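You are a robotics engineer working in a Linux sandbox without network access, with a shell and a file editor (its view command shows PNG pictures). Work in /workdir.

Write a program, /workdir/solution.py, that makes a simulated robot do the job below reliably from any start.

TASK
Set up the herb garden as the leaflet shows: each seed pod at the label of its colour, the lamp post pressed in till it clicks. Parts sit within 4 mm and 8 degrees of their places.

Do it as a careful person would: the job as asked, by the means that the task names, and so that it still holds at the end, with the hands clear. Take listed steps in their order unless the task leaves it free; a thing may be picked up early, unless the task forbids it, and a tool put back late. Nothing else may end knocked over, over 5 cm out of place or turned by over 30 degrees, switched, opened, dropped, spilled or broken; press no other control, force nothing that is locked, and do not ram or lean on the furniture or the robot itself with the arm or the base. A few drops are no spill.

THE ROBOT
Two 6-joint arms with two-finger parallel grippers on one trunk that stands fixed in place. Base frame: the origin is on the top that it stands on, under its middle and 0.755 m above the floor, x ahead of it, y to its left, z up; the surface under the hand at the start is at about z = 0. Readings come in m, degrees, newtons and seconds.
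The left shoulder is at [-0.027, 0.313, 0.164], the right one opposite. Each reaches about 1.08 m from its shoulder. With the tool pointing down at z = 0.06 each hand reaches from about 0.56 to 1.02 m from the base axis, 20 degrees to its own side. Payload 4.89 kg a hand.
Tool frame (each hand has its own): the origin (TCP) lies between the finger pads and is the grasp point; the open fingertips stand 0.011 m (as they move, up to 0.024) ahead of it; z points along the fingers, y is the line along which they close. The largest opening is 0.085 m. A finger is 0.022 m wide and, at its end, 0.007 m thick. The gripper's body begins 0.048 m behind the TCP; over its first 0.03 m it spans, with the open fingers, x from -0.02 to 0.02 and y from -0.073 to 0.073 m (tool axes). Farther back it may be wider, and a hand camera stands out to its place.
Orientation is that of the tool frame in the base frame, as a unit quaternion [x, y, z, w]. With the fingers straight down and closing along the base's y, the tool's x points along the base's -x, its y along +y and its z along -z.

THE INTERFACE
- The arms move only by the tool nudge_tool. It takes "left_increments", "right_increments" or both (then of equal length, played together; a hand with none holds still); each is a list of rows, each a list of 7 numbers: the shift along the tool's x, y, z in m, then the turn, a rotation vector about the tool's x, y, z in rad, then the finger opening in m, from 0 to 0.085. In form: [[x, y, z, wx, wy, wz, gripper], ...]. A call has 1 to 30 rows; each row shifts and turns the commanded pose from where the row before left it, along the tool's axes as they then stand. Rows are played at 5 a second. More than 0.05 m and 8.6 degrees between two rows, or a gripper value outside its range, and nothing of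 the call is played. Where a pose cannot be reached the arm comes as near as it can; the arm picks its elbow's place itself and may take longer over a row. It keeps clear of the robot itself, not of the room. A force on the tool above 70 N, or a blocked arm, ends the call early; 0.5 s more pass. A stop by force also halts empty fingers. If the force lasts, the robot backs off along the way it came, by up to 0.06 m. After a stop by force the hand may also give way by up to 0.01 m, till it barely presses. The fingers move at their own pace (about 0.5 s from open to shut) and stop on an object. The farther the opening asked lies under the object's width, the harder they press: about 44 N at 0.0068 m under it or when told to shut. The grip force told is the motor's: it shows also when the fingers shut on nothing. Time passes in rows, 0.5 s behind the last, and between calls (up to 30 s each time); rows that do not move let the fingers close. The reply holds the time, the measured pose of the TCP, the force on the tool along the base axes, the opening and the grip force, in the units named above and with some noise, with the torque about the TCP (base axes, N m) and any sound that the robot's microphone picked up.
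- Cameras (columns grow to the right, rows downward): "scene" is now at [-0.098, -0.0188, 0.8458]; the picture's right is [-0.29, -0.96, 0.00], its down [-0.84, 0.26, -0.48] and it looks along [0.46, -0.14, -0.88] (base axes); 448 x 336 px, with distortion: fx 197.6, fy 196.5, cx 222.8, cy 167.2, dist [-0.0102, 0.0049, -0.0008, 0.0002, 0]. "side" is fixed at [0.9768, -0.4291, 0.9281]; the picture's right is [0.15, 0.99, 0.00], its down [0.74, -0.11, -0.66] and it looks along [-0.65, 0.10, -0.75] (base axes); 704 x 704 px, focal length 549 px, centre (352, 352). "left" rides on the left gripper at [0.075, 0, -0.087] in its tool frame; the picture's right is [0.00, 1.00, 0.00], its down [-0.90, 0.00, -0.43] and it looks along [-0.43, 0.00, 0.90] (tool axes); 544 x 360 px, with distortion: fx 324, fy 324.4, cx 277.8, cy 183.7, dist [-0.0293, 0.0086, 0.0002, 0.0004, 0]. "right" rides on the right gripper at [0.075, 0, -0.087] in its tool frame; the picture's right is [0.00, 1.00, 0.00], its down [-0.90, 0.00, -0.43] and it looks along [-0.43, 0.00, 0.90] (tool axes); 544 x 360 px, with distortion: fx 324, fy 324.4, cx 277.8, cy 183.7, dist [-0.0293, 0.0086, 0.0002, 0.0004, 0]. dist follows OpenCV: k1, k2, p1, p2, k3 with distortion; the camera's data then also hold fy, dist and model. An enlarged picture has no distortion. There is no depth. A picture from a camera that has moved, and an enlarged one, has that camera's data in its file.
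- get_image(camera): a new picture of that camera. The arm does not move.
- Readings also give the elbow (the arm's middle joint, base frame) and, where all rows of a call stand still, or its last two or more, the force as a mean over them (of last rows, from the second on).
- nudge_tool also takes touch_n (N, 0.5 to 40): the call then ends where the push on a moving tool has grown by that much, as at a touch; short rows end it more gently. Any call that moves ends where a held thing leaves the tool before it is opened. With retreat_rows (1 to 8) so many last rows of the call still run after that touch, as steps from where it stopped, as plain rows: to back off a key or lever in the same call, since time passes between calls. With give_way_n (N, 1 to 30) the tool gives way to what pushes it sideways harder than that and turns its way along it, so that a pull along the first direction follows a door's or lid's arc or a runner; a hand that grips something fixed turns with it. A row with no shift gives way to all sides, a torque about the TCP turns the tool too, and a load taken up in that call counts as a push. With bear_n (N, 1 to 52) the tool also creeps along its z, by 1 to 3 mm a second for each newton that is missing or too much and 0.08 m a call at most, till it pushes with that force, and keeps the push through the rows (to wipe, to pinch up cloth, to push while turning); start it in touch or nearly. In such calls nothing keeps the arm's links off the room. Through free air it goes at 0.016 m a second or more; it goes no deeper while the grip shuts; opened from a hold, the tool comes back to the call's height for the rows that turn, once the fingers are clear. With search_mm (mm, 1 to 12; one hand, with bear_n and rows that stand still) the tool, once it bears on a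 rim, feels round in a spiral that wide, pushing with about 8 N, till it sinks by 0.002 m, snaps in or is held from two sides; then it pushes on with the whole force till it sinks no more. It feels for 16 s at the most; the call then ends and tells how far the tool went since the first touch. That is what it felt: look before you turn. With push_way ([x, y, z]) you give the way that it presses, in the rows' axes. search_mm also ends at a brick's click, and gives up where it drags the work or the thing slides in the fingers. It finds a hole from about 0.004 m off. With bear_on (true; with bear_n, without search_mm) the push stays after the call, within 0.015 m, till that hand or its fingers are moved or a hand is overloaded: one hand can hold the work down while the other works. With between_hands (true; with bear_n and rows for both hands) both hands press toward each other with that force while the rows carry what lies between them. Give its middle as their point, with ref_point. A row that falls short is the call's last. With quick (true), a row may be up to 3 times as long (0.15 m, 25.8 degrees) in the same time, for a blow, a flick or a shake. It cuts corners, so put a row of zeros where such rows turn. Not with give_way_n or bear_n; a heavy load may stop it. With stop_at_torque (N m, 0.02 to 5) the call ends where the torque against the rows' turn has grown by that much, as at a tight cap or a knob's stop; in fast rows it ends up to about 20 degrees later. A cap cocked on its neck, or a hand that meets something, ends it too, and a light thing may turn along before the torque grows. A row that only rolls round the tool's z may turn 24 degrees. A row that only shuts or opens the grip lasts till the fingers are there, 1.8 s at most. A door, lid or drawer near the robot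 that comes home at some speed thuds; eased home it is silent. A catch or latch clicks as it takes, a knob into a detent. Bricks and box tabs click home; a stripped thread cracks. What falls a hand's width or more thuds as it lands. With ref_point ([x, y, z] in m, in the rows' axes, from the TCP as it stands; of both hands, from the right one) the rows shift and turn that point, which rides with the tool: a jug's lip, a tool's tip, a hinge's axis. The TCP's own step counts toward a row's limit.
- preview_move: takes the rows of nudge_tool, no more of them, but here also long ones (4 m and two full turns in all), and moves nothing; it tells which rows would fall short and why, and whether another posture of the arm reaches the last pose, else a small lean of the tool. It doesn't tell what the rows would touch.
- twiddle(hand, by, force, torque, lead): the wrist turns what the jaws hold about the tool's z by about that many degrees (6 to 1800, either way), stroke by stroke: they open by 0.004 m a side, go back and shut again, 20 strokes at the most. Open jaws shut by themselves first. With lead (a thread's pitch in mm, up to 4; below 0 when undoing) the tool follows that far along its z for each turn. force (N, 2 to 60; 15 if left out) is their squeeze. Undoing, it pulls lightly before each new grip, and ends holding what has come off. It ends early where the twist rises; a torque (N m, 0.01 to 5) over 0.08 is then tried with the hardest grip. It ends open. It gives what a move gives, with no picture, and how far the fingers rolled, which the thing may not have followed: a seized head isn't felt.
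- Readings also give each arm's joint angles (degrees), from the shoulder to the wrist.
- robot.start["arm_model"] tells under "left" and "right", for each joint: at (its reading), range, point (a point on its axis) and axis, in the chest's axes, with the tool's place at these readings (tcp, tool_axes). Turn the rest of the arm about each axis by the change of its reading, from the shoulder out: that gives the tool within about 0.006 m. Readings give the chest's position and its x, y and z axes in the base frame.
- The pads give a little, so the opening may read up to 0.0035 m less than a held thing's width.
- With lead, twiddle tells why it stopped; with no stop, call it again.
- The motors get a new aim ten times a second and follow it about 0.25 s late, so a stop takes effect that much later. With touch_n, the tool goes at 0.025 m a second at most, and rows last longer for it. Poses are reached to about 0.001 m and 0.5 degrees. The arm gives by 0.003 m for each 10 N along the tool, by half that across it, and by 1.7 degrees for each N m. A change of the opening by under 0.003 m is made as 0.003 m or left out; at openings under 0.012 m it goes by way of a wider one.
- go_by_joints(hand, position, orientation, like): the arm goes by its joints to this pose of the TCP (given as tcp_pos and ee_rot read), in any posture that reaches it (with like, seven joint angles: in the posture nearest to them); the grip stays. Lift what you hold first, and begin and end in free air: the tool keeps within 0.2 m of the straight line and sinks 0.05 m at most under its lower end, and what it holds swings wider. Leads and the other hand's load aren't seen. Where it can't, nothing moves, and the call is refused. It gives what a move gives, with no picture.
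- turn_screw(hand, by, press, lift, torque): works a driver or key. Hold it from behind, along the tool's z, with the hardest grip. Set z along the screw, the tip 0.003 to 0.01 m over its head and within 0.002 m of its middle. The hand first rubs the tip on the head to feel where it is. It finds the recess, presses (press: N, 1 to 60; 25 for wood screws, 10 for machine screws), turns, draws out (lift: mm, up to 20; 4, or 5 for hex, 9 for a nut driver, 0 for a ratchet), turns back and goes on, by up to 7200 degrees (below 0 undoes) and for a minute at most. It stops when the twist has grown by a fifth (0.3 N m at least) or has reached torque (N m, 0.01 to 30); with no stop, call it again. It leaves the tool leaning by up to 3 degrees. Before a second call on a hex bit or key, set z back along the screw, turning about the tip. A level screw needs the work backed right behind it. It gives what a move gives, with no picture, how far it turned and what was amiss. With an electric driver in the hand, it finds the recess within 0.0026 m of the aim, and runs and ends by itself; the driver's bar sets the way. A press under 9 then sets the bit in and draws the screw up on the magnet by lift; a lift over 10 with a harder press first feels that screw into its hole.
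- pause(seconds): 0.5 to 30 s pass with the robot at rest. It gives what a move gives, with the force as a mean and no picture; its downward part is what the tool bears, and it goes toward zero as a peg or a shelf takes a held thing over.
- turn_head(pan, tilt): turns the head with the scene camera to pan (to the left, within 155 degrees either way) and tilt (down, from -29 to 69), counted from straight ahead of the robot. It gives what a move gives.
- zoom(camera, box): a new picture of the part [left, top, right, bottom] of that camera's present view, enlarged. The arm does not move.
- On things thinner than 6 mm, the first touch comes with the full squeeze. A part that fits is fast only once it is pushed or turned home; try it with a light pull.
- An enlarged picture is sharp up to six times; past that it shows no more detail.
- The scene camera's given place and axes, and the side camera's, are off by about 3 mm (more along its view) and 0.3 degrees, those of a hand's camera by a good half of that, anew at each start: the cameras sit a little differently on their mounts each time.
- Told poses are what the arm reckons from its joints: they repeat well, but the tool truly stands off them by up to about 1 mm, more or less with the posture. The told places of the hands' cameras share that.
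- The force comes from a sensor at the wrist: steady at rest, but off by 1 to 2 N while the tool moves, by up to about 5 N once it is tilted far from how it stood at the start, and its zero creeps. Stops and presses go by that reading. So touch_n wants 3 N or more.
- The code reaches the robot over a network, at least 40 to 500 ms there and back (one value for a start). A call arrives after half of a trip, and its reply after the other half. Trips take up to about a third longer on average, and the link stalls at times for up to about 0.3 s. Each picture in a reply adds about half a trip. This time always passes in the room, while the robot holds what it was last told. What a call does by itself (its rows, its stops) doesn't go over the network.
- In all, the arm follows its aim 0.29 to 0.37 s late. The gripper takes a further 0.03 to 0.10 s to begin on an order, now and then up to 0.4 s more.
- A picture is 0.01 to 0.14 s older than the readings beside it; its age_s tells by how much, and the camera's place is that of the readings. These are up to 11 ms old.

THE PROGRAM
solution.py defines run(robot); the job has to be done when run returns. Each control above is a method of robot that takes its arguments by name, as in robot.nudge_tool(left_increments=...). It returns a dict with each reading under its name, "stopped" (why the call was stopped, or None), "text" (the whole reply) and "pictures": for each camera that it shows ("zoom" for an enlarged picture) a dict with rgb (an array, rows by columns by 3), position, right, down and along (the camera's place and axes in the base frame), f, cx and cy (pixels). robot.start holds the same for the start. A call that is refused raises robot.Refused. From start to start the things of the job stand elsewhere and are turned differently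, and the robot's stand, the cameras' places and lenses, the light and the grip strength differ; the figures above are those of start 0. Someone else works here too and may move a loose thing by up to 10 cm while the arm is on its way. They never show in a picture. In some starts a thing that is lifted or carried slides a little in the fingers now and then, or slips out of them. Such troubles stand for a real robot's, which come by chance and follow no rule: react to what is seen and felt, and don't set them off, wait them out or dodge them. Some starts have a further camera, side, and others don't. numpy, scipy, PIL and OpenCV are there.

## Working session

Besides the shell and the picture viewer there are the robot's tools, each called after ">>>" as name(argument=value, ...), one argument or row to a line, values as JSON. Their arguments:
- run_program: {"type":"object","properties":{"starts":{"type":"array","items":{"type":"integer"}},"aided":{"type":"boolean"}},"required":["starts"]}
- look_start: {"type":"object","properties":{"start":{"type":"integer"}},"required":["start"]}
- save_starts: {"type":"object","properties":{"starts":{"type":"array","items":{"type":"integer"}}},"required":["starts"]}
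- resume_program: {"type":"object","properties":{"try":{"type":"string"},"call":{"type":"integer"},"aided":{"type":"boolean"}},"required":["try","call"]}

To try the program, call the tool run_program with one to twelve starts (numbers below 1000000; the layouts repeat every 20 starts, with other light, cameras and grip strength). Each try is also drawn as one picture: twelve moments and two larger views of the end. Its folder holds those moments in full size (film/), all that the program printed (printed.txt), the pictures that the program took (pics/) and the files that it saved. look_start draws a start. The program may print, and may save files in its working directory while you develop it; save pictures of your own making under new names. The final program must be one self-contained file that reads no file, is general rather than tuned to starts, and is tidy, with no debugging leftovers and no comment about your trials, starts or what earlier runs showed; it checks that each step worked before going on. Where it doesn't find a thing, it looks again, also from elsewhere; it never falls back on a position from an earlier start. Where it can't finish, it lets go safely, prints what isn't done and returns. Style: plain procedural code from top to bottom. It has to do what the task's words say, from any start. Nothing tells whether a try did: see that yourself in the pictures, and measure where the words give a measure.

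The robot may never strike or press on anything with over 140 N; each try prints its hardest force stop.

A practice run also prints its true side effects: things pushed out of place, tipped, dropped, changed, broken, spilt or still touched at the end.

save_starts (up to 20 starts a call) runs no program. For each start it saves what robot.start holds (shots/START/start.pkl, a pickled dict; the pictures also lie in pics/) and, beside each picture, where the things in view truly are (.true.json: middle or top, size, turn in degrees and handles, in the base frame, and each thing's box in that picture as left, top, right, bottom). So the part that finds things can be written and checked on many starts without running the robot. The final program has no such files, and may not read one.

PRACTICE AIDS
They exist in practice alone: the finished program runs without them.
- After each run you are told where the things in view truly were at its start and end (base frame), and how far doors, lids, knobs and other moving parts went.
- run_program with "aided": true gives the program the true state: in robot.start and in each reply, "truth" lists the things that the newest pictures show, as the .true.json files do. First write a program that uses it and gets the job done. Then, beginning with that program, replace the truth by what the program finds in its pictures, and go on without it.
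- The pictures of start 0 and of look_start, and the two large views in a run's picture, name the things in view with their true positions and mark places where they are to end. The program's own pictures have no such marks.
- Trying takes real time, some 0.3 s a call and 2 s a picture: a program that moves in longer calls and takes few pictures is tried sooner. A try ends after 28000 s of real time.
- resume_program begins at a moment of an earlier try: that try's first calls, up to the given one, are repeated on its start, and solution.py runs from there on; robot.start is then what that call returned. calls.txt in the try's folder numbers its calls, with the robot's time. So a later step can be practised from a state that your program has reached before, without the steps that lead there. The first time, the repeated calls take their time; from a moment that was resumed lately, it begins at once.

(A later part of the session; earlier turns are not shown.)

>>> run_program(
  starts=[42,44,45,47,48,51,52,53,54,55,56,57],
)

```text
start 42: the program ran to its end; ended at 1088 s after 541 calls; force stops 0; side effects: none; picture: runs/024_start42/film.png
truly, at the start (base frame, m): herb garden tank middle [0.351, -0.147, 0.038], turned -86.0 degrees; water circulator middle [0.25, 0.067, 0.025], turned 0.0 degrees; planting deck middle [0.375, 0.231, 0.019], turned -180.0 degrees; water gauge middle [0.315, 0.067, 0.039], turned -90.0 degrees; net basket middle [0.247, -0.38, 0.03], turned -90.0 degrees; sprouting dome middle [0.247, -0.55, 0.024], turned -90.0 degrees; net basket middle [0.311, -0.38, 0.03], turned -90.0 degrees; sprouting dome middle [0.311, -0.55, 0.024], turned -90.0 degrees; net basket middle [0.375, -0.38, 0.03], turned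 -90.0 degrees; sprouting dome middle [0.375, -0.55, 0.024], turned -90.0 degrees; net basket middle [0.439, -0.38, 0.03], turned -90.0 degrees; sprouting dome middle [0.439, -0.55, 0.024], turned -90.0 degrees; net basket middle [0.503, -0.38, 0.03], turned -90.0 degrees; sprouting dome middle [0.503, -0.55, 0.024], turned -90.0 degrees; green seed pod middle [0.439, -0.465, 0.034], turned -90.0 degrees; yellow seed pod middle [0.247, -0.465, 0.034], turned -90.0 degrees
truly, at the end (base frame, m): herb garden tank middle [0.351, -0.147, 0.038], turned -86.0 degrees; water circulator middle [0.322, -0.054, 0.027], turned -86.0 degrees; planting deck middle [0.339, -0.148, 0.082], turned -86.0 degrees; water gauge middle [0.332, -0.232, 0.064], turned -94.0 degrees; net basket middle [0.364, -0.258, 0.071], turned -103.0 degrees; sprouting dome middle [0.364, -0.259, 0.102], turned -176.0 degrees; net basket middle [0.362, -0.203, 0.071], turned -89.0 degrees; sprouting dome middle [0.362, -0.203, 0.102], turned -176.0 degrees; net basket middle [0.358, -0.147, 0.071], turned -103.0 degrees; sprouting dome middle [0.358, -0.148, 0.102], turned 179.0 degrees; net basket middle [0.354, -0.09, 0.071], turned -103.0 degrees; sprouting dome middle [0.354, -0.091, 0.102], turned -176.0 degrees; net basket middle [0.35, -0.034, 0.071], turned -87.0 degrees; sprouting dome middle [0.351, -0.034, 0.102], turned -131.0 degrees; green seed pod middle [0.349, -0.034, 0.079], turned -86.0 degrees; yellow seed pod middle [0.354, -0.091, 0.079], turned -67.0 degrees
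The herb garden is set up. | cpu 102 views 130

start 44: the program ran to its end; ended at 931 s after 538 calls; force stops 0; side effects: none; picture: runs/024_start44/film.png
truly, at the start (base frame, m): herb garden tank middle [0.327, -0.086, 0.038], turned 1.0 degrees; water circulator middle [0.25, 0.067, 0.025], turned 0.0 degrees; planting deck middle [0.375, 0.231, 0.019], turned -180.0 degrees; water gauge middle [0.315, 0.067, 0.039], turned -90.0 degrees; net basket middle [0.247, -0.38, 0.03], turned -90.0 degrees; sprouting dome middle [0.247, -0.55, 0.024], turned -90.0 degrees; net basket middle [0.311, -0.38, 0.03], turned -90.0 degrees; sprouting dome middle [0.311, -0.55, 0.024], turned -90.0 degrees; net basket middle [0.375, -0.38, 0.03], turned -90.0 degrees; sprouting dome middle [0.375, -0.55, 0.024], turned -90.0 degrees; net basket middle [0.439, -0.38, 0.03], turned -90.0 degrees; sprouting dome middle [0.439, -0.55, 0.024], turned -90.0 degrees; net basket middle [0.503, -0.38, 0.03], turned -90.0 degrees; sprouting dome middle [0.503, -0.55, 0.024], turned -90.0 degrees; green seed pod middle [0.439, -0.465, 0.034], turned -90.0 degrees; yellow seed pod middle [0.247, -0.465, 0.034], turned -90.0 degrees
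truly, at the end (base frame, m): herb garden tank middle [0.327, -0.086, 0.038], turned 1.0 degrees; water circulator middle [0.232, -0.112, 0.027], turned 1.0 degrees; planting deck middle [0.327, -0.098, 0.082], turned 1.0 degrees; water gauge middle [0.412, -0.109, 0.064], turned -88.0 degrees; net basket middle [0.44, -0.078, 0.071], turned -88.0 degrees; sprouting dome middle [0.44, -0.078, 0.102], turned -88.0 degrees; net basket middle [0.384, -0.078, 0.071], turned -79.0 degrees; sprouting dome middle [0.384, -0.078, 0.102], turned -88.0 degrees; net basket middle [0.328, -0.081, 0.071], turned -92.0 degrees; sprouting dome middle [0.328, -0.081, 0.102], turned -89.0 degrees; net basket middle [0.272, -0.082, 0.071], turned -88.0 degrees; sprouting dome middle [0.273, -0.082, 0.102], turned -88.0 degrees; net basket middle [0.217, -0.084, 0.071], turned -88.0 degrees; sprouting dome middle [0.217, -0.083, 0.102], turned -88.0 degrees; green seed pod middle [0.217, -0.085, 0.079], turned -86.0 degrees; yellow seed pod middle [0.272, -0.081, 0.079], turned -88.0 degrees
The herb garden is set up. | cpu 85 views 128

start 45: the program ran to its end; ended at 889 s after 526 calls; force stops 0; side effects: none; picture: runs/024_start45/film.png
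truly, at the start (base frame, m): herb garden tank middle [0.343, -0.154, 0.038], turned -89.0 degrees; water circulator middle [0.25, 0.067, 0.025], turned 0.0 degrees; planting deck middle [0.375, 0.231, 0.019], turned -180.0 degrees; water gauge middle [0.325, 0.047, 0.039], turned 31.0 degrees; net basket middle [0.247, -0.38, 0.03], turned -90.0 degrees; sprouting dome middle [0.247, -0.55, 0.024], turned -90.0 degrees; net basket middle [0.311, -0.38, 0.03], turned -90.0 degrees; sprouting dome middle [0.311, -0.55, 0.024], turned -90.0 degrees; net basket middle [0.375, -0.38, 0.03], turned -90.0 degrees; sprouting dome middle [0.375, -0.55, 0.024], turned -90.0 degrees; net basket middle [0.439, -0.38, 0.03], turned -90.0 degrees; sprouting dome middle [0.439, -0.55, 0.024], turned -90.0 degrees; net basket middle [0.503, -0.38, 0.03], turned -90.0 degrees; sprouting dome middle [0.503, -0.55, 0.024], turned -90.0 degrees; green seed pod middle [0.439, -0.465, 0.034], turned -90.0 degrees; yellow seed pod middle [0.247, -0.465, 0.034], turned -90.0 degrees
truly, at the end (base frame, m): herb garden tank middle [0.343, -0.154, 0.038], turned -89.0 degrees; water circulator middle [0.317, -0.06, 0.027], turned -89.0 degrees; planting deck middle [0.331, -0.155, 0.082], turned -89.0 degrees; water gauge middle [0.32, -0.24, 0.064], turned -19.0 degrees; net basket middle [0.351, -0.267, 0.071], turned -134.0 degrees; sprouting dome middle [0.352, -0.267, 0.102], turned -171.0 degrees; net basket middle [0.35, -0.211, 0.071], turned -38.0 degrees; sprouting dome middle [0.35, -0.211, 0.102], turned -178.0 degrees; net basket middle [0.35, -0.154, 0.071], turned -133.0 degrees; sprouting dome middle [0.348, -0.099, 0.102], turned -178.0 degrees; net basket middle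 [0.348, -0.099, 0.071], turned -134.0 degrees; sprouting dome middle [0.349, -0.153, 0.102], turned -103.0 degrees; net basket middle [0.346, -0.042, 0.071], turned -79.0 degrees; sprouting dome middle [0.346, -0.042, 0.102], turned -133.0 degrees; green seed pod middle [0.345, -0.042, 0.079], turned -85.0 degrees; yellow seed pod middle [0.348, -0.098, 0.079], turned -88.0 degrees
The herb garden is set up. | cpu 88 views 125

start 47: the program ran to its end; ended at 1268 s after 637 calls; force stops 0; side effects: none; picture: runs/024_start47/film.png
truly, at the start (base frame, m): herb garden tank middle [0.29, -0.154, 0.038], turned 26.0 degrees; water circulator middle [0.25, 0.067, 0.025], turned 0.0 degrees; planting deck middle [0.375, 0.231, 0.019], turned -180.0 degrees; water gauge middle [0.315, 0.067, 0.039], turned -90.0 degrees; net basket middle [0.247, -0.38, 0.03], turned -90.0 degrees; sprouting dome middle [0.247, -0.55, 0.024], turned -90.0 degrees; net basket middle [0.311, -0.409, 0.03], turned -50.0 degrees; sprouting dome middle [0.311, -0.55, 0.024], turned -90.0 degrees; net basket middle [0.375, -0.38, 0.03], turned -90.0 degrees; sprouting dome middle [0.375, -0.55, 0.024], turned -90.0 degrees; net basket middle [0.439, -0.38, 0.03], turned -90.0 degrees; sprouting dome middle [0.439, -0.55, 0.024], turned -90.0 degrees; net basket middle [0.503, -0.38, 0.03], turned -90.0 degrees; sprouting dome middle [0.503, -0.55, 0.024], turned -90.0 degrees; green seed pod middle [0.439, -0.465, 0.034], turned -90.0 degrees; yellow seed pod middle [0.247, -0.465, 0.034], turned -90.0 degrees
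truly, at the end (base frame, m): herb garden tank middle [0.29, -0.154, 0.038], turned 26.0 degrees; water circulator middle [0.215, -0.219, 0.027], turned -153.0 degrees; planting deck middle [0.295, -0.166, 0.082], turned 26.0 degrees; water gauge middle [0.376, -0.141, 0.064], turned -78.0 degrees; net basket middle [0.388, -0.1, 0.071], turned -83.0 degrees; sprouting dome middle [0.388, -0.099, 0.102], turned -64.0 degrees; net basket middle [0.338, -0.125, 0.071], turned -50.0 degrees; sprouting dome middle [0.337, -0.125, 0.102], turned -71.0 degrees; net basket middle [0.287, -0.15, 0.071], turned -94.0 degrees; sprouting dome middle [0.287, -0.149, 0.102], turned -64.0 degrees; net basket middle [0.236, -0.174, 0.071], turned -95.0 degrees; sprouting dome middle [0.236, -0.174, 0.102], turned -64.0 degrees; net basket middle [0.187, -0.199, 0.071], turned -95.0 degrees; sprouting dome middle [0.187, -0.199, 0.102], turned -94.0 degrees; green seed pod middle [0.187, -0.2, 0.079], turned -95.0 degrees; yellow seed pod middle [0.237, -0.175, 0.079], turned -95.0 degrees
The herb garden is set up. | cpu 232 views 152

start 48: the program ran to its end; ended at 1149 s after 547 calls; force stops 0; side effects: none; picture: runs/024_start48/film.png
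truly, at the start (base frame, m): herb garden tank middle [0.327, -0.118, 0.038], turned -5.0 degrees; water circulator middle [0.25, 0.067, 0.025], turned 0.0 degrees; planting deck middle [0.375, 0.231, 0.019], turned -180.0 degrees; water gauge middle [0.315, 0.067, 0.039], turned -90.0 degrees; net basket middle [0.247, -0.38, 0.03], turned -90.0 degrees; sprouting dome middle [0.247, -0.55, 0.024], turned -90.0 degrees; net basket middle [0.311, -0.38, 0.03], turned -90.0 degrees; sprouting dome middle [0.311, -0.55, 0.024], turned -90.0 degrees; net basket middle [0.375, -0.38, 0.03], turned -90.0 degrees; sprouting dome middle [0.375, -0.55, 0.024], turned -90.0 degrees; net basket middle [0.439, -0.38, 0.03], turned -90.0 degrees; sprouting dome middle [0.439, -0.55, 0.024], turned -90.0 degrees; net basket middle [0.503, -0.38, 0.03], turned -90.0 degrees; sprouting dome middle [0.503, -0.55, 0.024], turned -90.0 degrees; green seed pod middle [0.439, -0.465, 0.034], turned -90.0 degrees; yellow seed pod middle [0.247, -0.465, 0.034], turned -90.0 degrees
truly, at the end (base frame, m): herb garden tank middle [0.327, -0.118, 0.038], turned -5.0 degrees; water circulator middle [0.229, -0.133, 0.027], turned -5.0 degrees; planting deck middle [0.326, -0.131, 0.082], turned -5.0 degrees; water gauge middle [0.408, -0.152, 0.064], turned -95.0 degrees; net basket middle [0.44, -0.125, 0.071], turned -102.0 degrees; sprouting dome middle [0.44, -0.125, 0.102], turned -96.0 degrees; net basket middle [0.385, -0.119, 0.071], turned -96.0 degrees; sprouting dome middle [0.385, -0.119, 0.102], turned -110.0 degrees; net basket middle [0.328, -0.113, 0.071], turned -95.0 degrees; sprouting dome middle [0.328, -0.113, 0.102], turned -3.0 degrees; net basket middle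 [0.271, -0.108, 0.071], turned -104.0 degrees; sprouting dome middle [0.272, -0.108, 0.102], turned -95.0 degrees; net basket middle [0.215, -0.102, 0.071], turned -95.0 degrees; sprouting dome middle [0.215, -0.103, 0.102], turned -95.0 degrees; green seed pod middle [0.215, -0.102, 0.079], turned -95.0 degrees; yellow seed pod middle [0.271, -0.108, 0.079], turned -96.0 degrees
The herb garden is set up. | cpu 96 views 130

start 51: the program ran to its end; ended at 1197 s after 575 calls; force stops 0; side effects: none; picture: runs/024_start51/film.png
truly, at the start (base frame, m): herb garden tank middle [0.329, -0.134, 0.038], turned 27.0 degrees; water circulator middle [0.236, 0.086, 0.025], turned -2.0 degrees; planting deck middle [0.367, 0.245, 0.019], turned 178.0 degrees; water gauge middle [0.356, 0.064, 0.039], turned 154.0 degrees; net basket middle [0.247, -0.38, 0.03], turned -90.0 degrees; sprouting dome middle [0.247, -0.55, 0.024], turned -90.0 degrees; net basket middle [0.311, -0.38, 0.03], turned -90.0 degrees; sprouting dome middle [0.311, -0.55, 0.024], turned -90.0 degrees; net basket middle [0.375, -0.38, 0.03], turned -90.0 degrees; sprouting dome middle [0.375, -0.55, 0.024], turned -90.0 degrees; net basket middle [0.439, -0.38, 0.03], turned -90.0 degrees; sprouting dome middle [0.439, -0.55, 0.024], turned -90.0 degrees; net basket middle [0.503, -0.38, 0.03], turned -90.0 degrees; sprouting dome middle [0.503, -0.55, 0.024], turned -90.0 degrees; green seed pod middle [0.439, -0.465, 0.034], turned -90.0 degrees; yellow seed pod middle [0.247, -0.465, 0.034], turned -90.0 degrees
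truly, at the end (base frame, m): herb garden tank middle [0.328, -0.134, 0.038], turned 26.0 degrees; water circulator middle [0.254, -0.199, 0.027], turned 27.0 degrees; planting deck middle [0.333, -0.146, 0.082], turned 26.0 degrees; water gauge middle [0.414, -0.12, 0.064], turned 177.0 degrees; net basket middle [0.426, -0.08, 0.071], turned -64.0 degrees; sprouting dome middle [0.426, -0.08, 0.102], turned -78.0 degrees; net basket middle [0.376, -0.104, 0.071], turned -93.0 degrees; sprouting dome middle [0.376, -0.104, 0.102], turned -63.0 degrees; net basket middle [0.325, -0.129, 0.071], turned -93.0 degrees; sprouting dome middle [0.325, -0.129, 0.102], turned -64.0 degrees; net basket middle [0.276, -0.155, 0.071], turned -93.0 degrees; sprouting dome middle [0.275, -0.154, 0.102], turned -63.0 degrees; net basket middle [0.225, -0.179, 0.071], turned -93.0 degrees; sprouting dome middle [0.225, -0.179, 0.102], turned -93.0 degrees; green seed pod middle [0.225, -0.179, 0.079], turned -93.0 degrees; yellow seed pod middle [0.277, -0.155, 0.079], turned -94.0 degrees
The herb garden is set up. | cpu 149 views 136

start 52: the program ran to its end; ended at 958 s after 532 calls; force stops 0; side effects: none; picture: runs/024_start52/film.png
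truly, at the start (base frame, m): herb garden tank middle [0.295, -0.129, 0.038], turned 162.0 degrees; water circulator middle [0.25, 0.067, 0.025], turned 0.0 degrees; planting deck middle [0.375, 0.231, 0.019], turned -180.0 degrees; water gauge middle [0.315, 0.067, 0.039], turned -90.0 degrees; net basket middle [0.247, -0.38, 0.03], turned -90.0 degrees; sprouting dome middle [0.247, -0.55, 0.024], turned -90.0 degrees; net basket middle [0.311, -0.38, 0.03], turned -90.0 degrees; sprouting dome middle [0.311, -0.55, 0.024], turned -90.0 degrees; net basket middle [0.375, -0.38, 0.03], turned -90.0 degrees; sprouting dome middle [0.375, -0.55, 0.024], turned -90.0 degrees; net basket middle [0.439, -0.38, 0.03], turned -90.0 degrees; sprouting dome middle [0.439, -0.55, 0.024], turned -90.0 degrees; net basket middle [0.503, -0.38, 0.03], turned -90.0 degrees; sprouting dome middle [0.503, -0.55, 0.024], turned -90.0 degrees; green seed pod middle [0.439, -0.465, 0.034], turned -90.0 degrees; yellow seed pod middle [0.247, -0.465, 0.034], turned -90.0 degrees
truly, at the end (base frame, m): herb garden tank middle [0.295, -0.129, 0.038], turned 162.0 degrees; water circulator middle [0.393, -0.135, 0.027], turned -18.0 degrees; planting deck middle [0.298, -0.118, 0.082], turned 162.0 degrees; water gauge middle [0.222, -0.08, 0.064], turned -90.0 degrees; net basket middle [0.187, -0.101, 0.071], turned -101.0 degrees; sprouting dome middle [0.187, -0.101, 0.102], turned -115.0 degrees; net basket middle [0.239, -0.118, 0.071], turned -89.0 degrees; sprouting dome middle [0.24, -0.118, 0.102], turned -103.0 degrees; net basket middle [0.292, -0.134, 0.071], turned -93.0 degrees; sprouting dome middle [0.292, -0.134, 0.102], turned -103.0 degrees; net basket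 middle [0.346, -0.152, 0.071], turned -93.0 degrees; sprouting dome middle [0.346, -0.152, 0.102], turned -108.0 degrees; net basket middle [0.4, -0.169, 0.071], turned -93.0 degrees; sprouting dome middle [0.4, -0.168, 0.102], turned -93.0 degrees; green seed pod middle [0.399, -0.169, 0.079], turned -94.0 degrees; yellow seed pod middle [0.346, -0.152, 0.079], turned -93.0 degrees
The herb garden is set up. | cpu 87 views 127

start 53: the program ran to its end; ended at 1139 s after 539 calls; force stops 0; side effects: none; picture: runs/024_start53/film.png
truly, at the start (base frame, m): herb garden tank middle [0.354, -0.127, 0.038], turned 19.0 degrees; water circulator middle [0.25, 0.067, 0.025], turned 0.0 degrees; planting deck middle [0.375, 0.231, 0.019], turned -180.0 degrees; water gauge middle [0.315, 0.067, 0.039], turned -90.0 degrees; net basket middle [0.247, -0.38, 0.03], turned -90.0 degrees; sprouting dome middle [0.247, -0.55, 0.024], turned -90.0 degrees; net basket middle [0.312, -0.37, 0.03], turned -86.0 degrees; sprouting dome middle [0.311, -0.55, 0.024], turned -90.0 degrees; net basket middle [0.375, -0.38, 0.03], turned -90.0 degrees; sprouting dome middle [0.375, -0.55, 0.024], turned -90.0 degrees; net basket middle [0.439, -0.38, 0.03], turned -90.0 degrees; sprouting dome middle [0.439, -0.55, 0.024], turned -90.0 degrees; net basket middle [0.503, -0.38, 0.03], turned -90.0 degrees; sprouting dome middle [0.503, -0.55, 0.024], turned -90.0 degrees; green seed pod middle [0.439, -0.465, 0.034], turned -90.0 degrees; yellow seed pod middle [0.247, -0.465, 0.034], turned -90.0 degrees
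truly, at the end (base frame, m): herb garden tank middle [0.355, -0.127, 0.038], turned 19.0 degrees; water circulator middle [0.272, -0.18, 0.027], turned -160.0 degrees; planting deck middle [0.359, -0.139, 0.082], turned 19.0 degrees; water gauge middle [0.443, -0.124, 0.064], turned -86.0 degrees; net basket middle [0.46, -0.086, 0.071], turned -91.0 degrees; sprouting dome middle [0.46, -0.086, 0.102], turned -86.0 degrees; net basket middle [0.407, -0.103, 0.071], turned -81.0 degrees; sprouting dome middle [0.408, -0.103, 0.102], turned -71.0 degrees; net basket middle [0.354, -0.122, 0.071], turned -86.0 degrees; sprouting dome middle [0.355, -0.122, 0.102], turned -71.0 degrees; net basket middle [0.301, -0.139, 0.071], turned -86.0 degrees; sprouting dome middle [0.301, -0.14, 0.102], turned -71.0 degrees; net basket middle [0.248, -0.157, 0.071], turned -86.0 degrees; sprouting dome middle [0.247, -0.157, 0.102], turned -79.0 degrees; green seed pod middle [0.247, -0.158, 0.079], turned -86.0 degrees; yellow seed pod middle [0.301, -0.14, 0.079], turned -86.0 degrees
The herb garden is set up. | cpu 92 views 127

start 54: the program ran to its end; ended at 889 s after 532 calls; force stops 0; side effects: none; picture: runs/024_start54/film.png
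truly, at the start (base frame, m): herb garden tank middle [0.348, -0.156, 0.038], turned -92.0 degrees; water circulator middle [0.25, 0.067, 0.025], turned 0.0 degrees; planting deck middle [0.375, 0.231, 0.019], turned -180.0 degrees; water gauge middle [0.315, 0.067, 0.039], turned -90.0 degrees; net basket middle [0.247, -0.38, 0.03], turned -90.0 degrees; sprouting dome middle [0.247, -0.55, 0.024], turned -90.0 degrees; net basket middle [0.311, -0.38, 0.03], turned -90.0 degrees; sprouting dome middle [0.311, -0.55, 0.024], turned -90.0 degrees; net basket middle [0.375, -0.38, 0.03], turned -90.0 degrees; sprouting dome middle [0.375, -0.55, 0.024], turned -90.0 degrees; net basket middle [0.439, -0.38, 0.03], turned -90.0 degrees; sprouting dome middle [0.439, -0.55, 0.024], turned -90.0 degrees; net basket middle [0.503, -0.38, 0.03], turned -90.0 degrees; sprouting dome middle [0.503, -0.55, 0.024], turned -90.0 degrees; green seed pod middle [0.439, -0.465, 0.034], turned -90.0 degrees; yellow seed pod middle [0.247, -0.465, 0.034], turned -90.0 degrees
truly, at the end (base frame, m): herb garden tank middle [0.347, -0.156, 0.038], turned -92.0 degrees; water circulator middle [0.327, -0.061, 0.027], turned -92.0 degrees; planting deck middle [0.335, -0.155, 0.082], turned -92.0 degrees; water gauge middle [0.319, -0.239, 0.064], turned -91.0 degrees; net basket middle [0.349, -0.268, 0.071], turned -122.0 degrees; sprouting dome middle [0.349, -0.267, 0.102], turned 178.0 degrees; net basket middle [0.351, -0.212, 0.071], turned -46.0 degrees; sprouting dome middle [0.352, -0.212, 0.102], turned -2.0 degrees; net basket middle [0.354, -0.155, 0.071], turned -66.0 degrees; sprouting dome middle [0.353, -0.154, 0.102], turned 6.0 degrees; net basket middle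 [0.355, -0.1, 0.071], turned -47.0 degrees; sprouting dome middle [0.355, -0.1, 0.102], turned -2.0 degrees; net basket middle [0.357, -0.044, 0.071], turned -92.0 degrees; sprouting dome middle [0.358, -0.043, 0.102], turned -47.0 degrees; green seed pod middle [0.356, -0.045, 0.079], turned -92.0 degrees; yellow seed pod middle [0.355, -0.099, 0.079], turned -92.0 degrees
The herb garden is set up. | cpu 87 views 127

start 55: the program ran to its end; ended at 1229 s after 591 calls; force stops 0; side effects: none; picture: runs/024_start55/film.png
truly, at the start (base frame, m): herb garden tank middle [0.293, -0.138, 0.038], turned -149.0 degrees; water circulator middle [0.2, 0.067, 0.025], turned 0.0 degrees; planting deck middle [0.325, 0.231, 0.019], turned -180.0 degrees; water gauge middle [0.265, 0.067, 0.039], turned -90.0 degrees; net basket middle [0.197, -0.38, 0.03], turned -90.0 degrees; sprouting dome middle [0.197, -0.55, 0.024], turned -90.0 degrees; net basket middle [0.251, -0.394, 0.03], turned 87.0 degrees; sprouting dome middle [0.261, -0.55, 0.024], turned -90.0 degrees; net basket middle [0.325, -0.38, 0.03], turned -90.0 degrees; sprouting dome middle [0.325, -0.55, 0.024], turned -90.0 degrees; net basket middle [0.389, -0.38, 0.03], turned -90.0 degrees; sprouting dome middle [0.389, -0.55, 0.024], turned -90.0 degrees; net basket middle [0.453, -0.38, 0.03], turned -90.0 degrees; sprouting dome middle [0.453, -0.55, 0.024], turned -90.0 degrees; green seed pod middle [0.389, -0.465, 0.034], turned -90.0 degrees; yellow seed pod middle [0.197, -0.465, 0.034], turned -90.0 degrees
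truly, at the end (base frame, m): herb garden tank middle [0.293, -0.138, 0.038], turned -149.0 degrees; water circulator middle [0.362, -0.069, 0.027], turned -149.0 degrees; planting deck middle [0.286, -0.127, 0.082], turned -149.0 degrees; water gauge middle [0.207, -0.16, 0.064], turned -134.0 degrees; net basket middle [0.2, -0.2, 0.071], turned -78.0 degrees; sprouting dome middle [0.2, -0.2, 0.102], turned -58.0 degrees; net basket middle [0.249, -0.171, 0.071], turned 88.0 degrees; sprouting dome middle [0.249, -0.17, 0.102], turned -58.0 degrees; net basket middle [0.296, -0.143, 0.071], turned -100.0 degrees; sprouting dome middle [0.296, -0.142, 0.102], turned -70.0 degrees; net basket middle [0.343, -0.114, 0.071], turned -89.0 degrees; sprouting dome middle [0.343, -0.113, 0.102], turned -59.0 degrees; net basket middle [0.391, -0.084, 0.07], turned -89.0 degrees; sprouting dome middle [0.391, -0.083, 0.102], turned -89.0 degrees; green seed pod middle [0.391, -0.083, 0.079], turned -68.0 degrees; yellow seed pod middle [0.345, -0.114, 0.079], turned -89.0 degrees
Not done: lamp | cpu 329 views 149

start 56: the program ran to its end; ended at 889 s after 526 calls; force stops 0; side effects: none; picture: runs/024_start56/film.png
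truly, at the start (base frame, m): herb garden tank middle [0.333, -0.16, 0.038], turned -92.0 degrees; water circulator middle [0.25, 0.067, 0.025], turned 0.0 degrees; planting deck middle [0.375, 0.231, 0.019], turned -180.0 degrees; water gauge middle [0.315, 0.067, 0.039], turned -90.0 degrees; net basket middle [0.247, -0.38, 0.03], turned -90.0 degrees; sprouting dome middle [0.247, -0.55, 0.024], turned -90.0 degrees; net basket middle [0.311, -0.38, 0.03], turned -90.0 degrees; sprouting dome middle [0.311, -0.55, 0.024], turned -90.0 degrees; net basket middle [0.375, -0.38, 0.03], turned -90.0 degrees; sprouting dome middle [0.375, -0.55, 0.024], turned -90.0 degrees; net basket middle [0.439, -0.38, 0.03], turned -90.0 degrees; sprouting dome middle [0.439, -0.55, 0.024], turned -90.0 degrees; net basket middle [0.503, -0.38, 0.03], turned -90.0 degrees; sprouting dome middle [0.503, -0.55, 0.024], turned -90.0 degrees; green seed pod middle [0.439, -0.465, 0.034], turned -90.0 degrees; yellow seed pod middle [0.247, -0.465, 0.034], turned -90.0 degrees
truly, at the end (base frame, m): herb garden tank middle [0.333, -0.16, 0.038], turned -92.0 degrees; water circulator middle [0.312, -0.065, 0.027], turned -92.0 degrees; planting deck middle [0.32, -0.159, 0.082], turned -92.0 degrees; water gauge middle [0.304, -0.242, 0.064], turned -107.0 degrees; net basket middle [0.334, -0.271, 0.071], turned -137.0 degrees; sprouting dome middle [0.334, -0.271, 0.102], turned -107.0 degrees; net basket middle [0.336, -0.216, 0.071], turned -65.0 degrees; sprouting dome middle [0.336, -0.216, 0.102], turned -2.0 degrees; net basket middle [0.338, -0.16, 0.071], turned -47.0 degrees; sprouting dome middle [0.341, -0.104, 0.102], turned -2.0 degrees; net basket middle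 [0.341, -0.104, 0.071], turned -47.0 degrees; sprouting dome middle [0.338, -0.16, 0.102], turned -2.0 degrees; net basket middle [0.342, -0.047, 0.071], turned -93.0 degrees; sprouting dome middle [0.343, -0.047, 0.102], turned -47.0 degrees; green seed pod middle [0.342, -0.048, 0.079], turned -93.0 degrees; yellow seed pod middle [0.341, -0.104, 0.079], turned -87.0 degrees
The herb garden is set up. | cpu 88 views 125

start 57: the program ran to its end; ended at 857 s after 527 calls; force stops 0; side effects: none; picture: runs/024_start57/film.png
truly, at the start (base frame, m): herb garden tank middle [0.353, -0.179, 0.038], turned -159.0 degrees; water circulator middle [0.238, 0.073, 0.025], turned -2.0 degrees; planting deck middle [0.368, 0.233, 0.019], turned 178.0 degrees; water gauge middle [0.316, 0.047, 0.039], turned -62.0 degrees; net basket middle [0.247, -0.38, 0.03], turned -90.0 degrees; sprouting dome middle [0.247, -0.55, 0.024], turned -90.0 degrees; net basket middle [0.311, -0.38, 0.03], turned -90.0 degrees; sprouting dome middle [0.311, -0.55, 0.024], turned -90.0 degrees; net basket middle [0.375, -0.38, 0.03], turned -90.0 degrees; sprouting dome middle [0.375, -0.55, 0.024], turned -90.0 degrees; net basket middle [0.439, -0.38, 0.03], turned -90.0 degrees; sprouting dome middle [0.439, -0.55, 0.024], turned -90.0 degrees; net basket middle [0.503, -0.38, 0.03], turned -90.0 degrees; sprouting dome middle [0.503, -0.55, 0.024], turned -90.0 degrees; green seed pod middle [0.439, -0.465, 0.034], turned -90.0 degrees; yellow seed pod middle [0.247, -0.465, 0.034], turned -90.0 degrees
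truly, at the end (base frame, m): herb garden tank middle [0.353, -0.179, 0.038], turned -159.0 degrees; water circulator middle [0.433, -0.121, 0.027], turned 21.0 degrees; planting deck middle [0.349, -0.168, 0.082], turned -159.0 degrees; water gauge middle [0.266, -0.186, 0.064], turned -43.0 degrees; net basket middle [0.252, -0.225, 0.071], turned -89.0 degrees; sprouting dome middle [0.252, -0.225, 0.102], turned -69.0 degrees; net basket middle [0.303, -0.205, 0.071], turned -84.0 degrees; sprouting dome middle [0.304, -0.205, 0.103], turned -69.0 degrees; net basket middle [0.355, -0.185, 0.071], turned -84.0 degrees; sprouting dome middle [0.408, -0.163, 0.102], turned -69.0 degrees; net basket middle [0.408, -0.164, 0.071], turned -83.0 degrees; sprouting dome middle [0.355, -0.184, 0.102], turned -84.0 degrees; net basket middle [0.46, -0.144, 0.071], turned -83.0 degrees; sprouting dome middle [0.46, -0.143, 0.102], turned -84.0 degrees; green seed pod middle [0.46, -0.144, 0.079], turned -82.0 degrees; yellow seed pod middle [0.408, -0.163, 0.079], turned -83.0 degrees
The herb garden is set up. | cpu 82 views 125
```

```bash
cd /workdir && ls runs | tail -30 && wc -l src/*.py
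```

```text
016_start9
017_start0
018_start0
019_start0
020_start0
021_start0
021_start1
021_start10
021_start3
021_start6
021_start9
022_start22
022_start24
022_start25
022_start27
022_start28
022_start33
023_start28
024_start42
024_start44
024_start45
024_start47
024_start48
024_start51
024_start52
024_start53
024_start54
024_start55
024_start56
024_start57
  458 src/a_vision.py
  209 src/b_motion.py
  410 src/c_task.py
  523 src/d_work.py
 1600 total
```

```bash
cd /workdir && cat runs/024_start55/printed.txt | tail -40; grep -n "lamp" runs/024_start55/log.txt | cut -c1-260 | tail -60
```

```text
Not done: lamp | cpu 329 views 149
293:lamp
302:  . plan lamp at [325.62  86.82   6.52] cost -5.04 depth 16.0 tilts 0.0 0.05 turns -57.61 -4.23 refused 0 (v120 t831)
303:  . hover lamp [325.16  88.     6.29] moved [ 0.46 -1.18 -0.23  0.04  0.   -0.01] 0.94 (v121 t841)
310:  CP overlamp t=863.5
320:  CP overlamp t=896.5
341:  . examine lamp [ 325.37 -193.21  104.74] tilt 6.5 low 86.5 0.16 True -0.06 round 0.0 0.0 (v138 t973)
348:  . examine lamp [ 578.38 -155.62   38.38] tilt 17.55 low 14.09 0.55 True 0.08 round 0.0 0.0 (v143 t1076)
359:Stopped: the lamp was not found.
360:Not done: lamp
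```

```bash
cd /workdir && sed -n 280,362p runs/024_start55/log.txt | cut -c1-260; ls runs/024_start55 runs/024_start55/film; tail -60 runs/024_start55/calls.txt | cut -c1-200
```

```text
  .   at 4 [ 0.05  0.07  3.99 -0.13 -0.15  0.04] [-0.7, 0.0, 0.2] (v111 t796)
    [left t=798] [ 324.9 -191.3  190.9] [-0.2, -0.2, 0.9] stopped in row 5 (left hand): TOUCH
  .   at -3 [-0.44  0.64  1.09  0.02 -0.07  0.04] [-0.2, -0.2, 0.9] (v111 t798)
  . check [-0.09 -0.49 -0.06 -0.05  0.   -0.71] 0.91 (v112 t803)
    [left t=807] [ 325.3 -192.4  235. ] [-0.7, 0.2, 1.0] stopped in row 9 (left hand): TOUCH
  .   press 8 [ 0.13 -0.51  0.67] [-0.7, 0.2, 8.8] (v112 t809)
  .   press 12 [ 0.83 -0.81  0.57] [-0.7, -0.3, 11.3] (v112 t810)
  .   press 16 [ 0.73 -0.51  0.57] [-0.8, -0.4, 14.7] (v112 t812)
  .   press 20 [ 0.83 -0.71  0.47] [-0.8, -0.4, 19.0] (v112 t813)
  .   press 24 [ 1.13 -1.31  0.37] [-0.9, -0.3, 24.7] (v112 t815)
    [left t=816] [ 325.6 -192.7  233.5] [-2.0, 4.2, 25.9] heard: snap
  .   press 28 [ 0.73 -0.61 -0.73] [-2.0, 4.2, 25.9] (v112 t816)
  CP post t=818.0
lamp
  . sight deck [ 0.19 -0.38 -0.03  0.01  0.   -0.03] 0.89 (v113 t822)
  . check [-0.75 -0.29  0.01  0.01  0.03  0.01] 0.88 (v114 t822)
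  . check [-0.29  0.37  0.01  0.   -0.01 -0.01] 0.71 (v115 t822)
  . check [-0.19  0.28 -0.05  0.04 -0.   -0.03] 0.89 (v116 t822)
  . check [-0.37  0.48  0.    0.01 -0.   -0.  ] 0.74 (v117 t822)
  . check [-0.19 -0.03  0.01  0.   -0.02 -0.  ] 0.79 (v118 t822)
  . sight deck [ 0.16 -0.1  -0.03  0.01  0.02  0.04] 0.96 (v119 t828)
  . seen lam(326,87)0.96 (v120 t831)
  . plan lamp at [325.62  86.82   6.52] cost -5.04 depth 16.0 tilts 0.0 0.05 turns -57.61 -4.23 refused 0 (v120 t831)
  . hover lamp [325.16  88.     6.29] moved [ 0.46 -1.18 -0.23  0.04  0.   -0.01] 0.94 (v121 t841)
  . grip 22.8 39.9 [ 0.14 -0.28  0.02 -0.07 -0.02 -0.02] [-0.6, -0.4, 0.8] (v121 t846)
  . way [ 71.  96. 121. 146. 196. 221. 246.] (v121 t846)
  . in hand [ 0.02 -0.24 -0.04 -0.05 -0.53  0.12] 0.22 (v122 t858)
  . sight post [-2.51  9.53 -0.01  0.04 -0.   -1.97] 0.71 (v122 t858)
  . in hand [ 0.31 -0.27 -0.19 -0.02 -0.4  -0.03] 0.14 (v123 t864)
  . sight post [ 0.  0.  0.  0. -0. -0.] 0.0 (v123 t864)
  CP overlamp t=863.5
    [left t=870] [ 328.9 -193.4  240.1] [-0.5, 0.0, 1.0] stopped in row 6 (left hand): TOUCH
  .   at 18 [-0.   -0.24 22.12 -0.11  0.25  0.  ] [-0.5, 0.0, 1.0] (v123 t870)
    [left t=888] [ 332.2 -192.3  239.9] [-1.2, 2.9, 7.1] the left tool went since the first touch: [0.0032, 0.001, 0.0]
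  .   felt [-3.23  0.49 21.94  0.1   0.1  -1.17] [-1.2, 2.9, 7.1] (v123 t888)
  . way [221. 246.] (v123 t888)
  . in hand [-0.31 -0.03  0.03  0.02 -0.07  0.04] 0.22 (v124 t891)
  . sight post [-5.06  7.11 -0.01  0.01 -0.01 -1.37] 0.5 (v124 t891)
  . in hand [ 0.06 -0.26  0.11  0.02 -0.08  0.09] 0.17 (v125 t896)
  . sight post [ 0. -0.  0. -0. -0. -0.] 0.0 (v125 t896)
  CP overlamp t=896.5
  .   at 18 [-0.06 -0.37 18.38 -0.07  0.14 -0.08] [-0.8, -0.1, 0.0] (v125 t903)
    [left t=904] [ 336.6 -197.1  233.8] [-0.4, -0.3, 2.3] stopped in row 3 (left hand): TOUCH
  .   at 4 [ 0.56 -0.2  15.67 -0.13  0.24 -0.09] [-0.4, -0.3, 2.3] (v125 t904)
    [left t=912] [ 334.  -200.2  217.8] [-0.4, -0.5, 1.8] the left tool went since the first touch: [-0.0032, -0.0033, -0.0158] | stopped in row 8 (left hand): it sank and bears again, or is held from two sides; the commanded pose is now the measured one
  .   felt [ 4.42  1.34 -0.33 -0.11 -0.02 -0.08] [-0.4, -0.5, 1.8] (v125 t912)
    [left t=913] [ 334.  -200.3  217.8] [-0.5, -0.1, 1.7] stopped in row 4 (left hand): TOUCH
  .   at -3 [ 4.47  1.43 -0.33 -0.11 -0.02 -0.08] [-0.5, -0.1, 1.7] (v125 t913)
    [left t=915] [ 334.  -200.3  217.8] [-0.5, -0.6, 0.9] heard: thud
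  . check [ 3.71  3.37 -0.06  0.   -0.   -1.68] 0.12 (v126 t918)
  . check [ 2.63 -4.04  0.01 -0.    0.    1.5 ] 0.17 (v127 t920)
  . check [-2.9   4.08  0.06 -0.    0.    3.58] 0.25 (v128 t924)
  . sight deck [-0.26 -0.1  -0.02  0.01  0.    0.39] 0.72 (v129 t928)
  . check [-0.94 -2.63 -0.01 -0.01  0.03  0.02] 0.86 (v130 t928)
  . check [ 0.01 -0.93  0.    0.01 -0.01 -0.01] 0.76 (v131 t928)
  . check [ 0.09 -0.37 -0.03  0.04 -0.01 -0.02] 0.71 (v132 t928)
  . check [-0.17 -0.53  0.07  0.    0.   -0.  ] 0.69 (v133 t928)
  . check [-0.04 -0.03  0.07  0.01 -0.01 -0.  ] 0.82 (v134 t928)
  . sight deck [ 0.18  0.01 -0.02  0.01  0.01 -0.09] 0.78 (v135 t934)
  . seen (v136 t937)
  . fallen (340,-216,102)10/0.60 (v136 t937)
  . examine lamp [ 325.37 -193.21  104.74] tilt 6.5 low 86.5 0.16 True -0.06 round 0.0 0.0 (v138 t973)
  . seen (v139 t976)
  . fallen (v139 t976)
  . seen (v140 t1014)
  . fallen (v140 t1014)
  . seen (v141 t1040)
  . fallen (571,-184,22)26/0.88 (v141 t1040)
  . examine lamp [ 578.38 -155.62   38.38] tilt 17.55 low 14.09 0.55 True 0.08 round 0.0 0.0 (v143 t1076)
  . seen (v144 t1083)
  . fallen (v144 t1083)
  . seen (v145 t1106)
  . fallen (v145 t1106)
  . seen (v146 t1130)
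  . fallen (v146 t1130)
  . seen (v147 t1166)
  . fallen (v147 t1166)
  . seen (v148 t1198)
  . fallen (v148 t1198)
Stopped: the lamp was not found.
Not done: lamp
runs/024_start55:
calls.txt
cp_basket1.pkl
cp_basket2.pkl
cp_basket3.pkl
cp_basket4.pkl
cp_basket5.pkl
cp_circulator.pkl
cp_deck.pkl
cp_dome1.pkl
cp_dome2.pkl
cp_dome3.pkl
cp_dome4.pkl
cp_dome5.pkl
cp_gauge.pkl
cp_overlamp.pkl
cp_overpost.pkl
cp_pod1.pkl
cp_pod2.pkl
cp_pod3.pkl
cp_pod4.pkl
cp_pod5.pkl
cp_post.pkl
film
film.png
log.pkl
log.txt
pics
printed.txt
solution.py

runs/024_start55/film:
00_0s.png
01_47s.png
02_92s.png
03_142s.png
04_207s.png
05_293s.png
06_405s.png
07_564s.png
08_772s.png
09_904s.png
10_1103s.png
11_1229s.png
532 917.9 s zoom
533 918.0 s preview_move
534 919.6 s nudge_tool
535 919.7 s zoom
536 919.9 s preview_move
537 924.2 s nudge_tool
538 924.2 s zoom
539 924.4 s preview_move
540 928.4 s nudge_tool
541 928.4 s zoom
542 928.7 s zoom
543 928.9 s zoom
544 929.1 s zoom
545 929.2 s zoom
546 929.4 s zoom
547 929.5 s preview_move
548 934.2 s nudge_tool
549 934.3 s zoom
550 934.5 s preview_move
551 937.3 s nudge_tool
552 937.4 s zoom
553 967.4 s preview_move
554 970.8 s nudge_tool
555 970.8 s zoom
556 970.9 s preview_move
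557 972.7 s nudge_tool
558 972.7 s zoom
559 974.8 s preview_move
560 976.5 s nudge_tool
561 976.6 s zoom
562 1005.3 s preview_move
563 1012.0 s nudge_tool
564 1013.8 s nudge_tool
565 1013.8 s zoom
566 1038.5 s preview_move
567 1040.5 s nudge_tool
568 1040.5 s zoom
569 1069.5 s preview_move
570 1072.2 s nudge_tool
571 1072.2 s zoom
572 1072.3 s preview_move
573 1076.1 s nudge_tool
574 1076.1 s zoom
575 1078.5 s preview_move
576 1083.2 s nudge_tool
577 1083.3 s zoom
578 1103.0 s preview_move
579 1106.3 s nudge_tool
580 1106.3 s zoom
581 1127.1 s preview_move
582 1129.5 s nudge_tool
583 1129.5 s zoom
584 1158.5 s preview_move
585 1165.3 s nudge_tool
586 1166.4 s nudge_tool
587 1166.5 s zoom
588 1191.9 s preview_move
589 1197.5 s nudge_tool
590 1197.5 s zoom
591 1229.1 s nudge_tool
```

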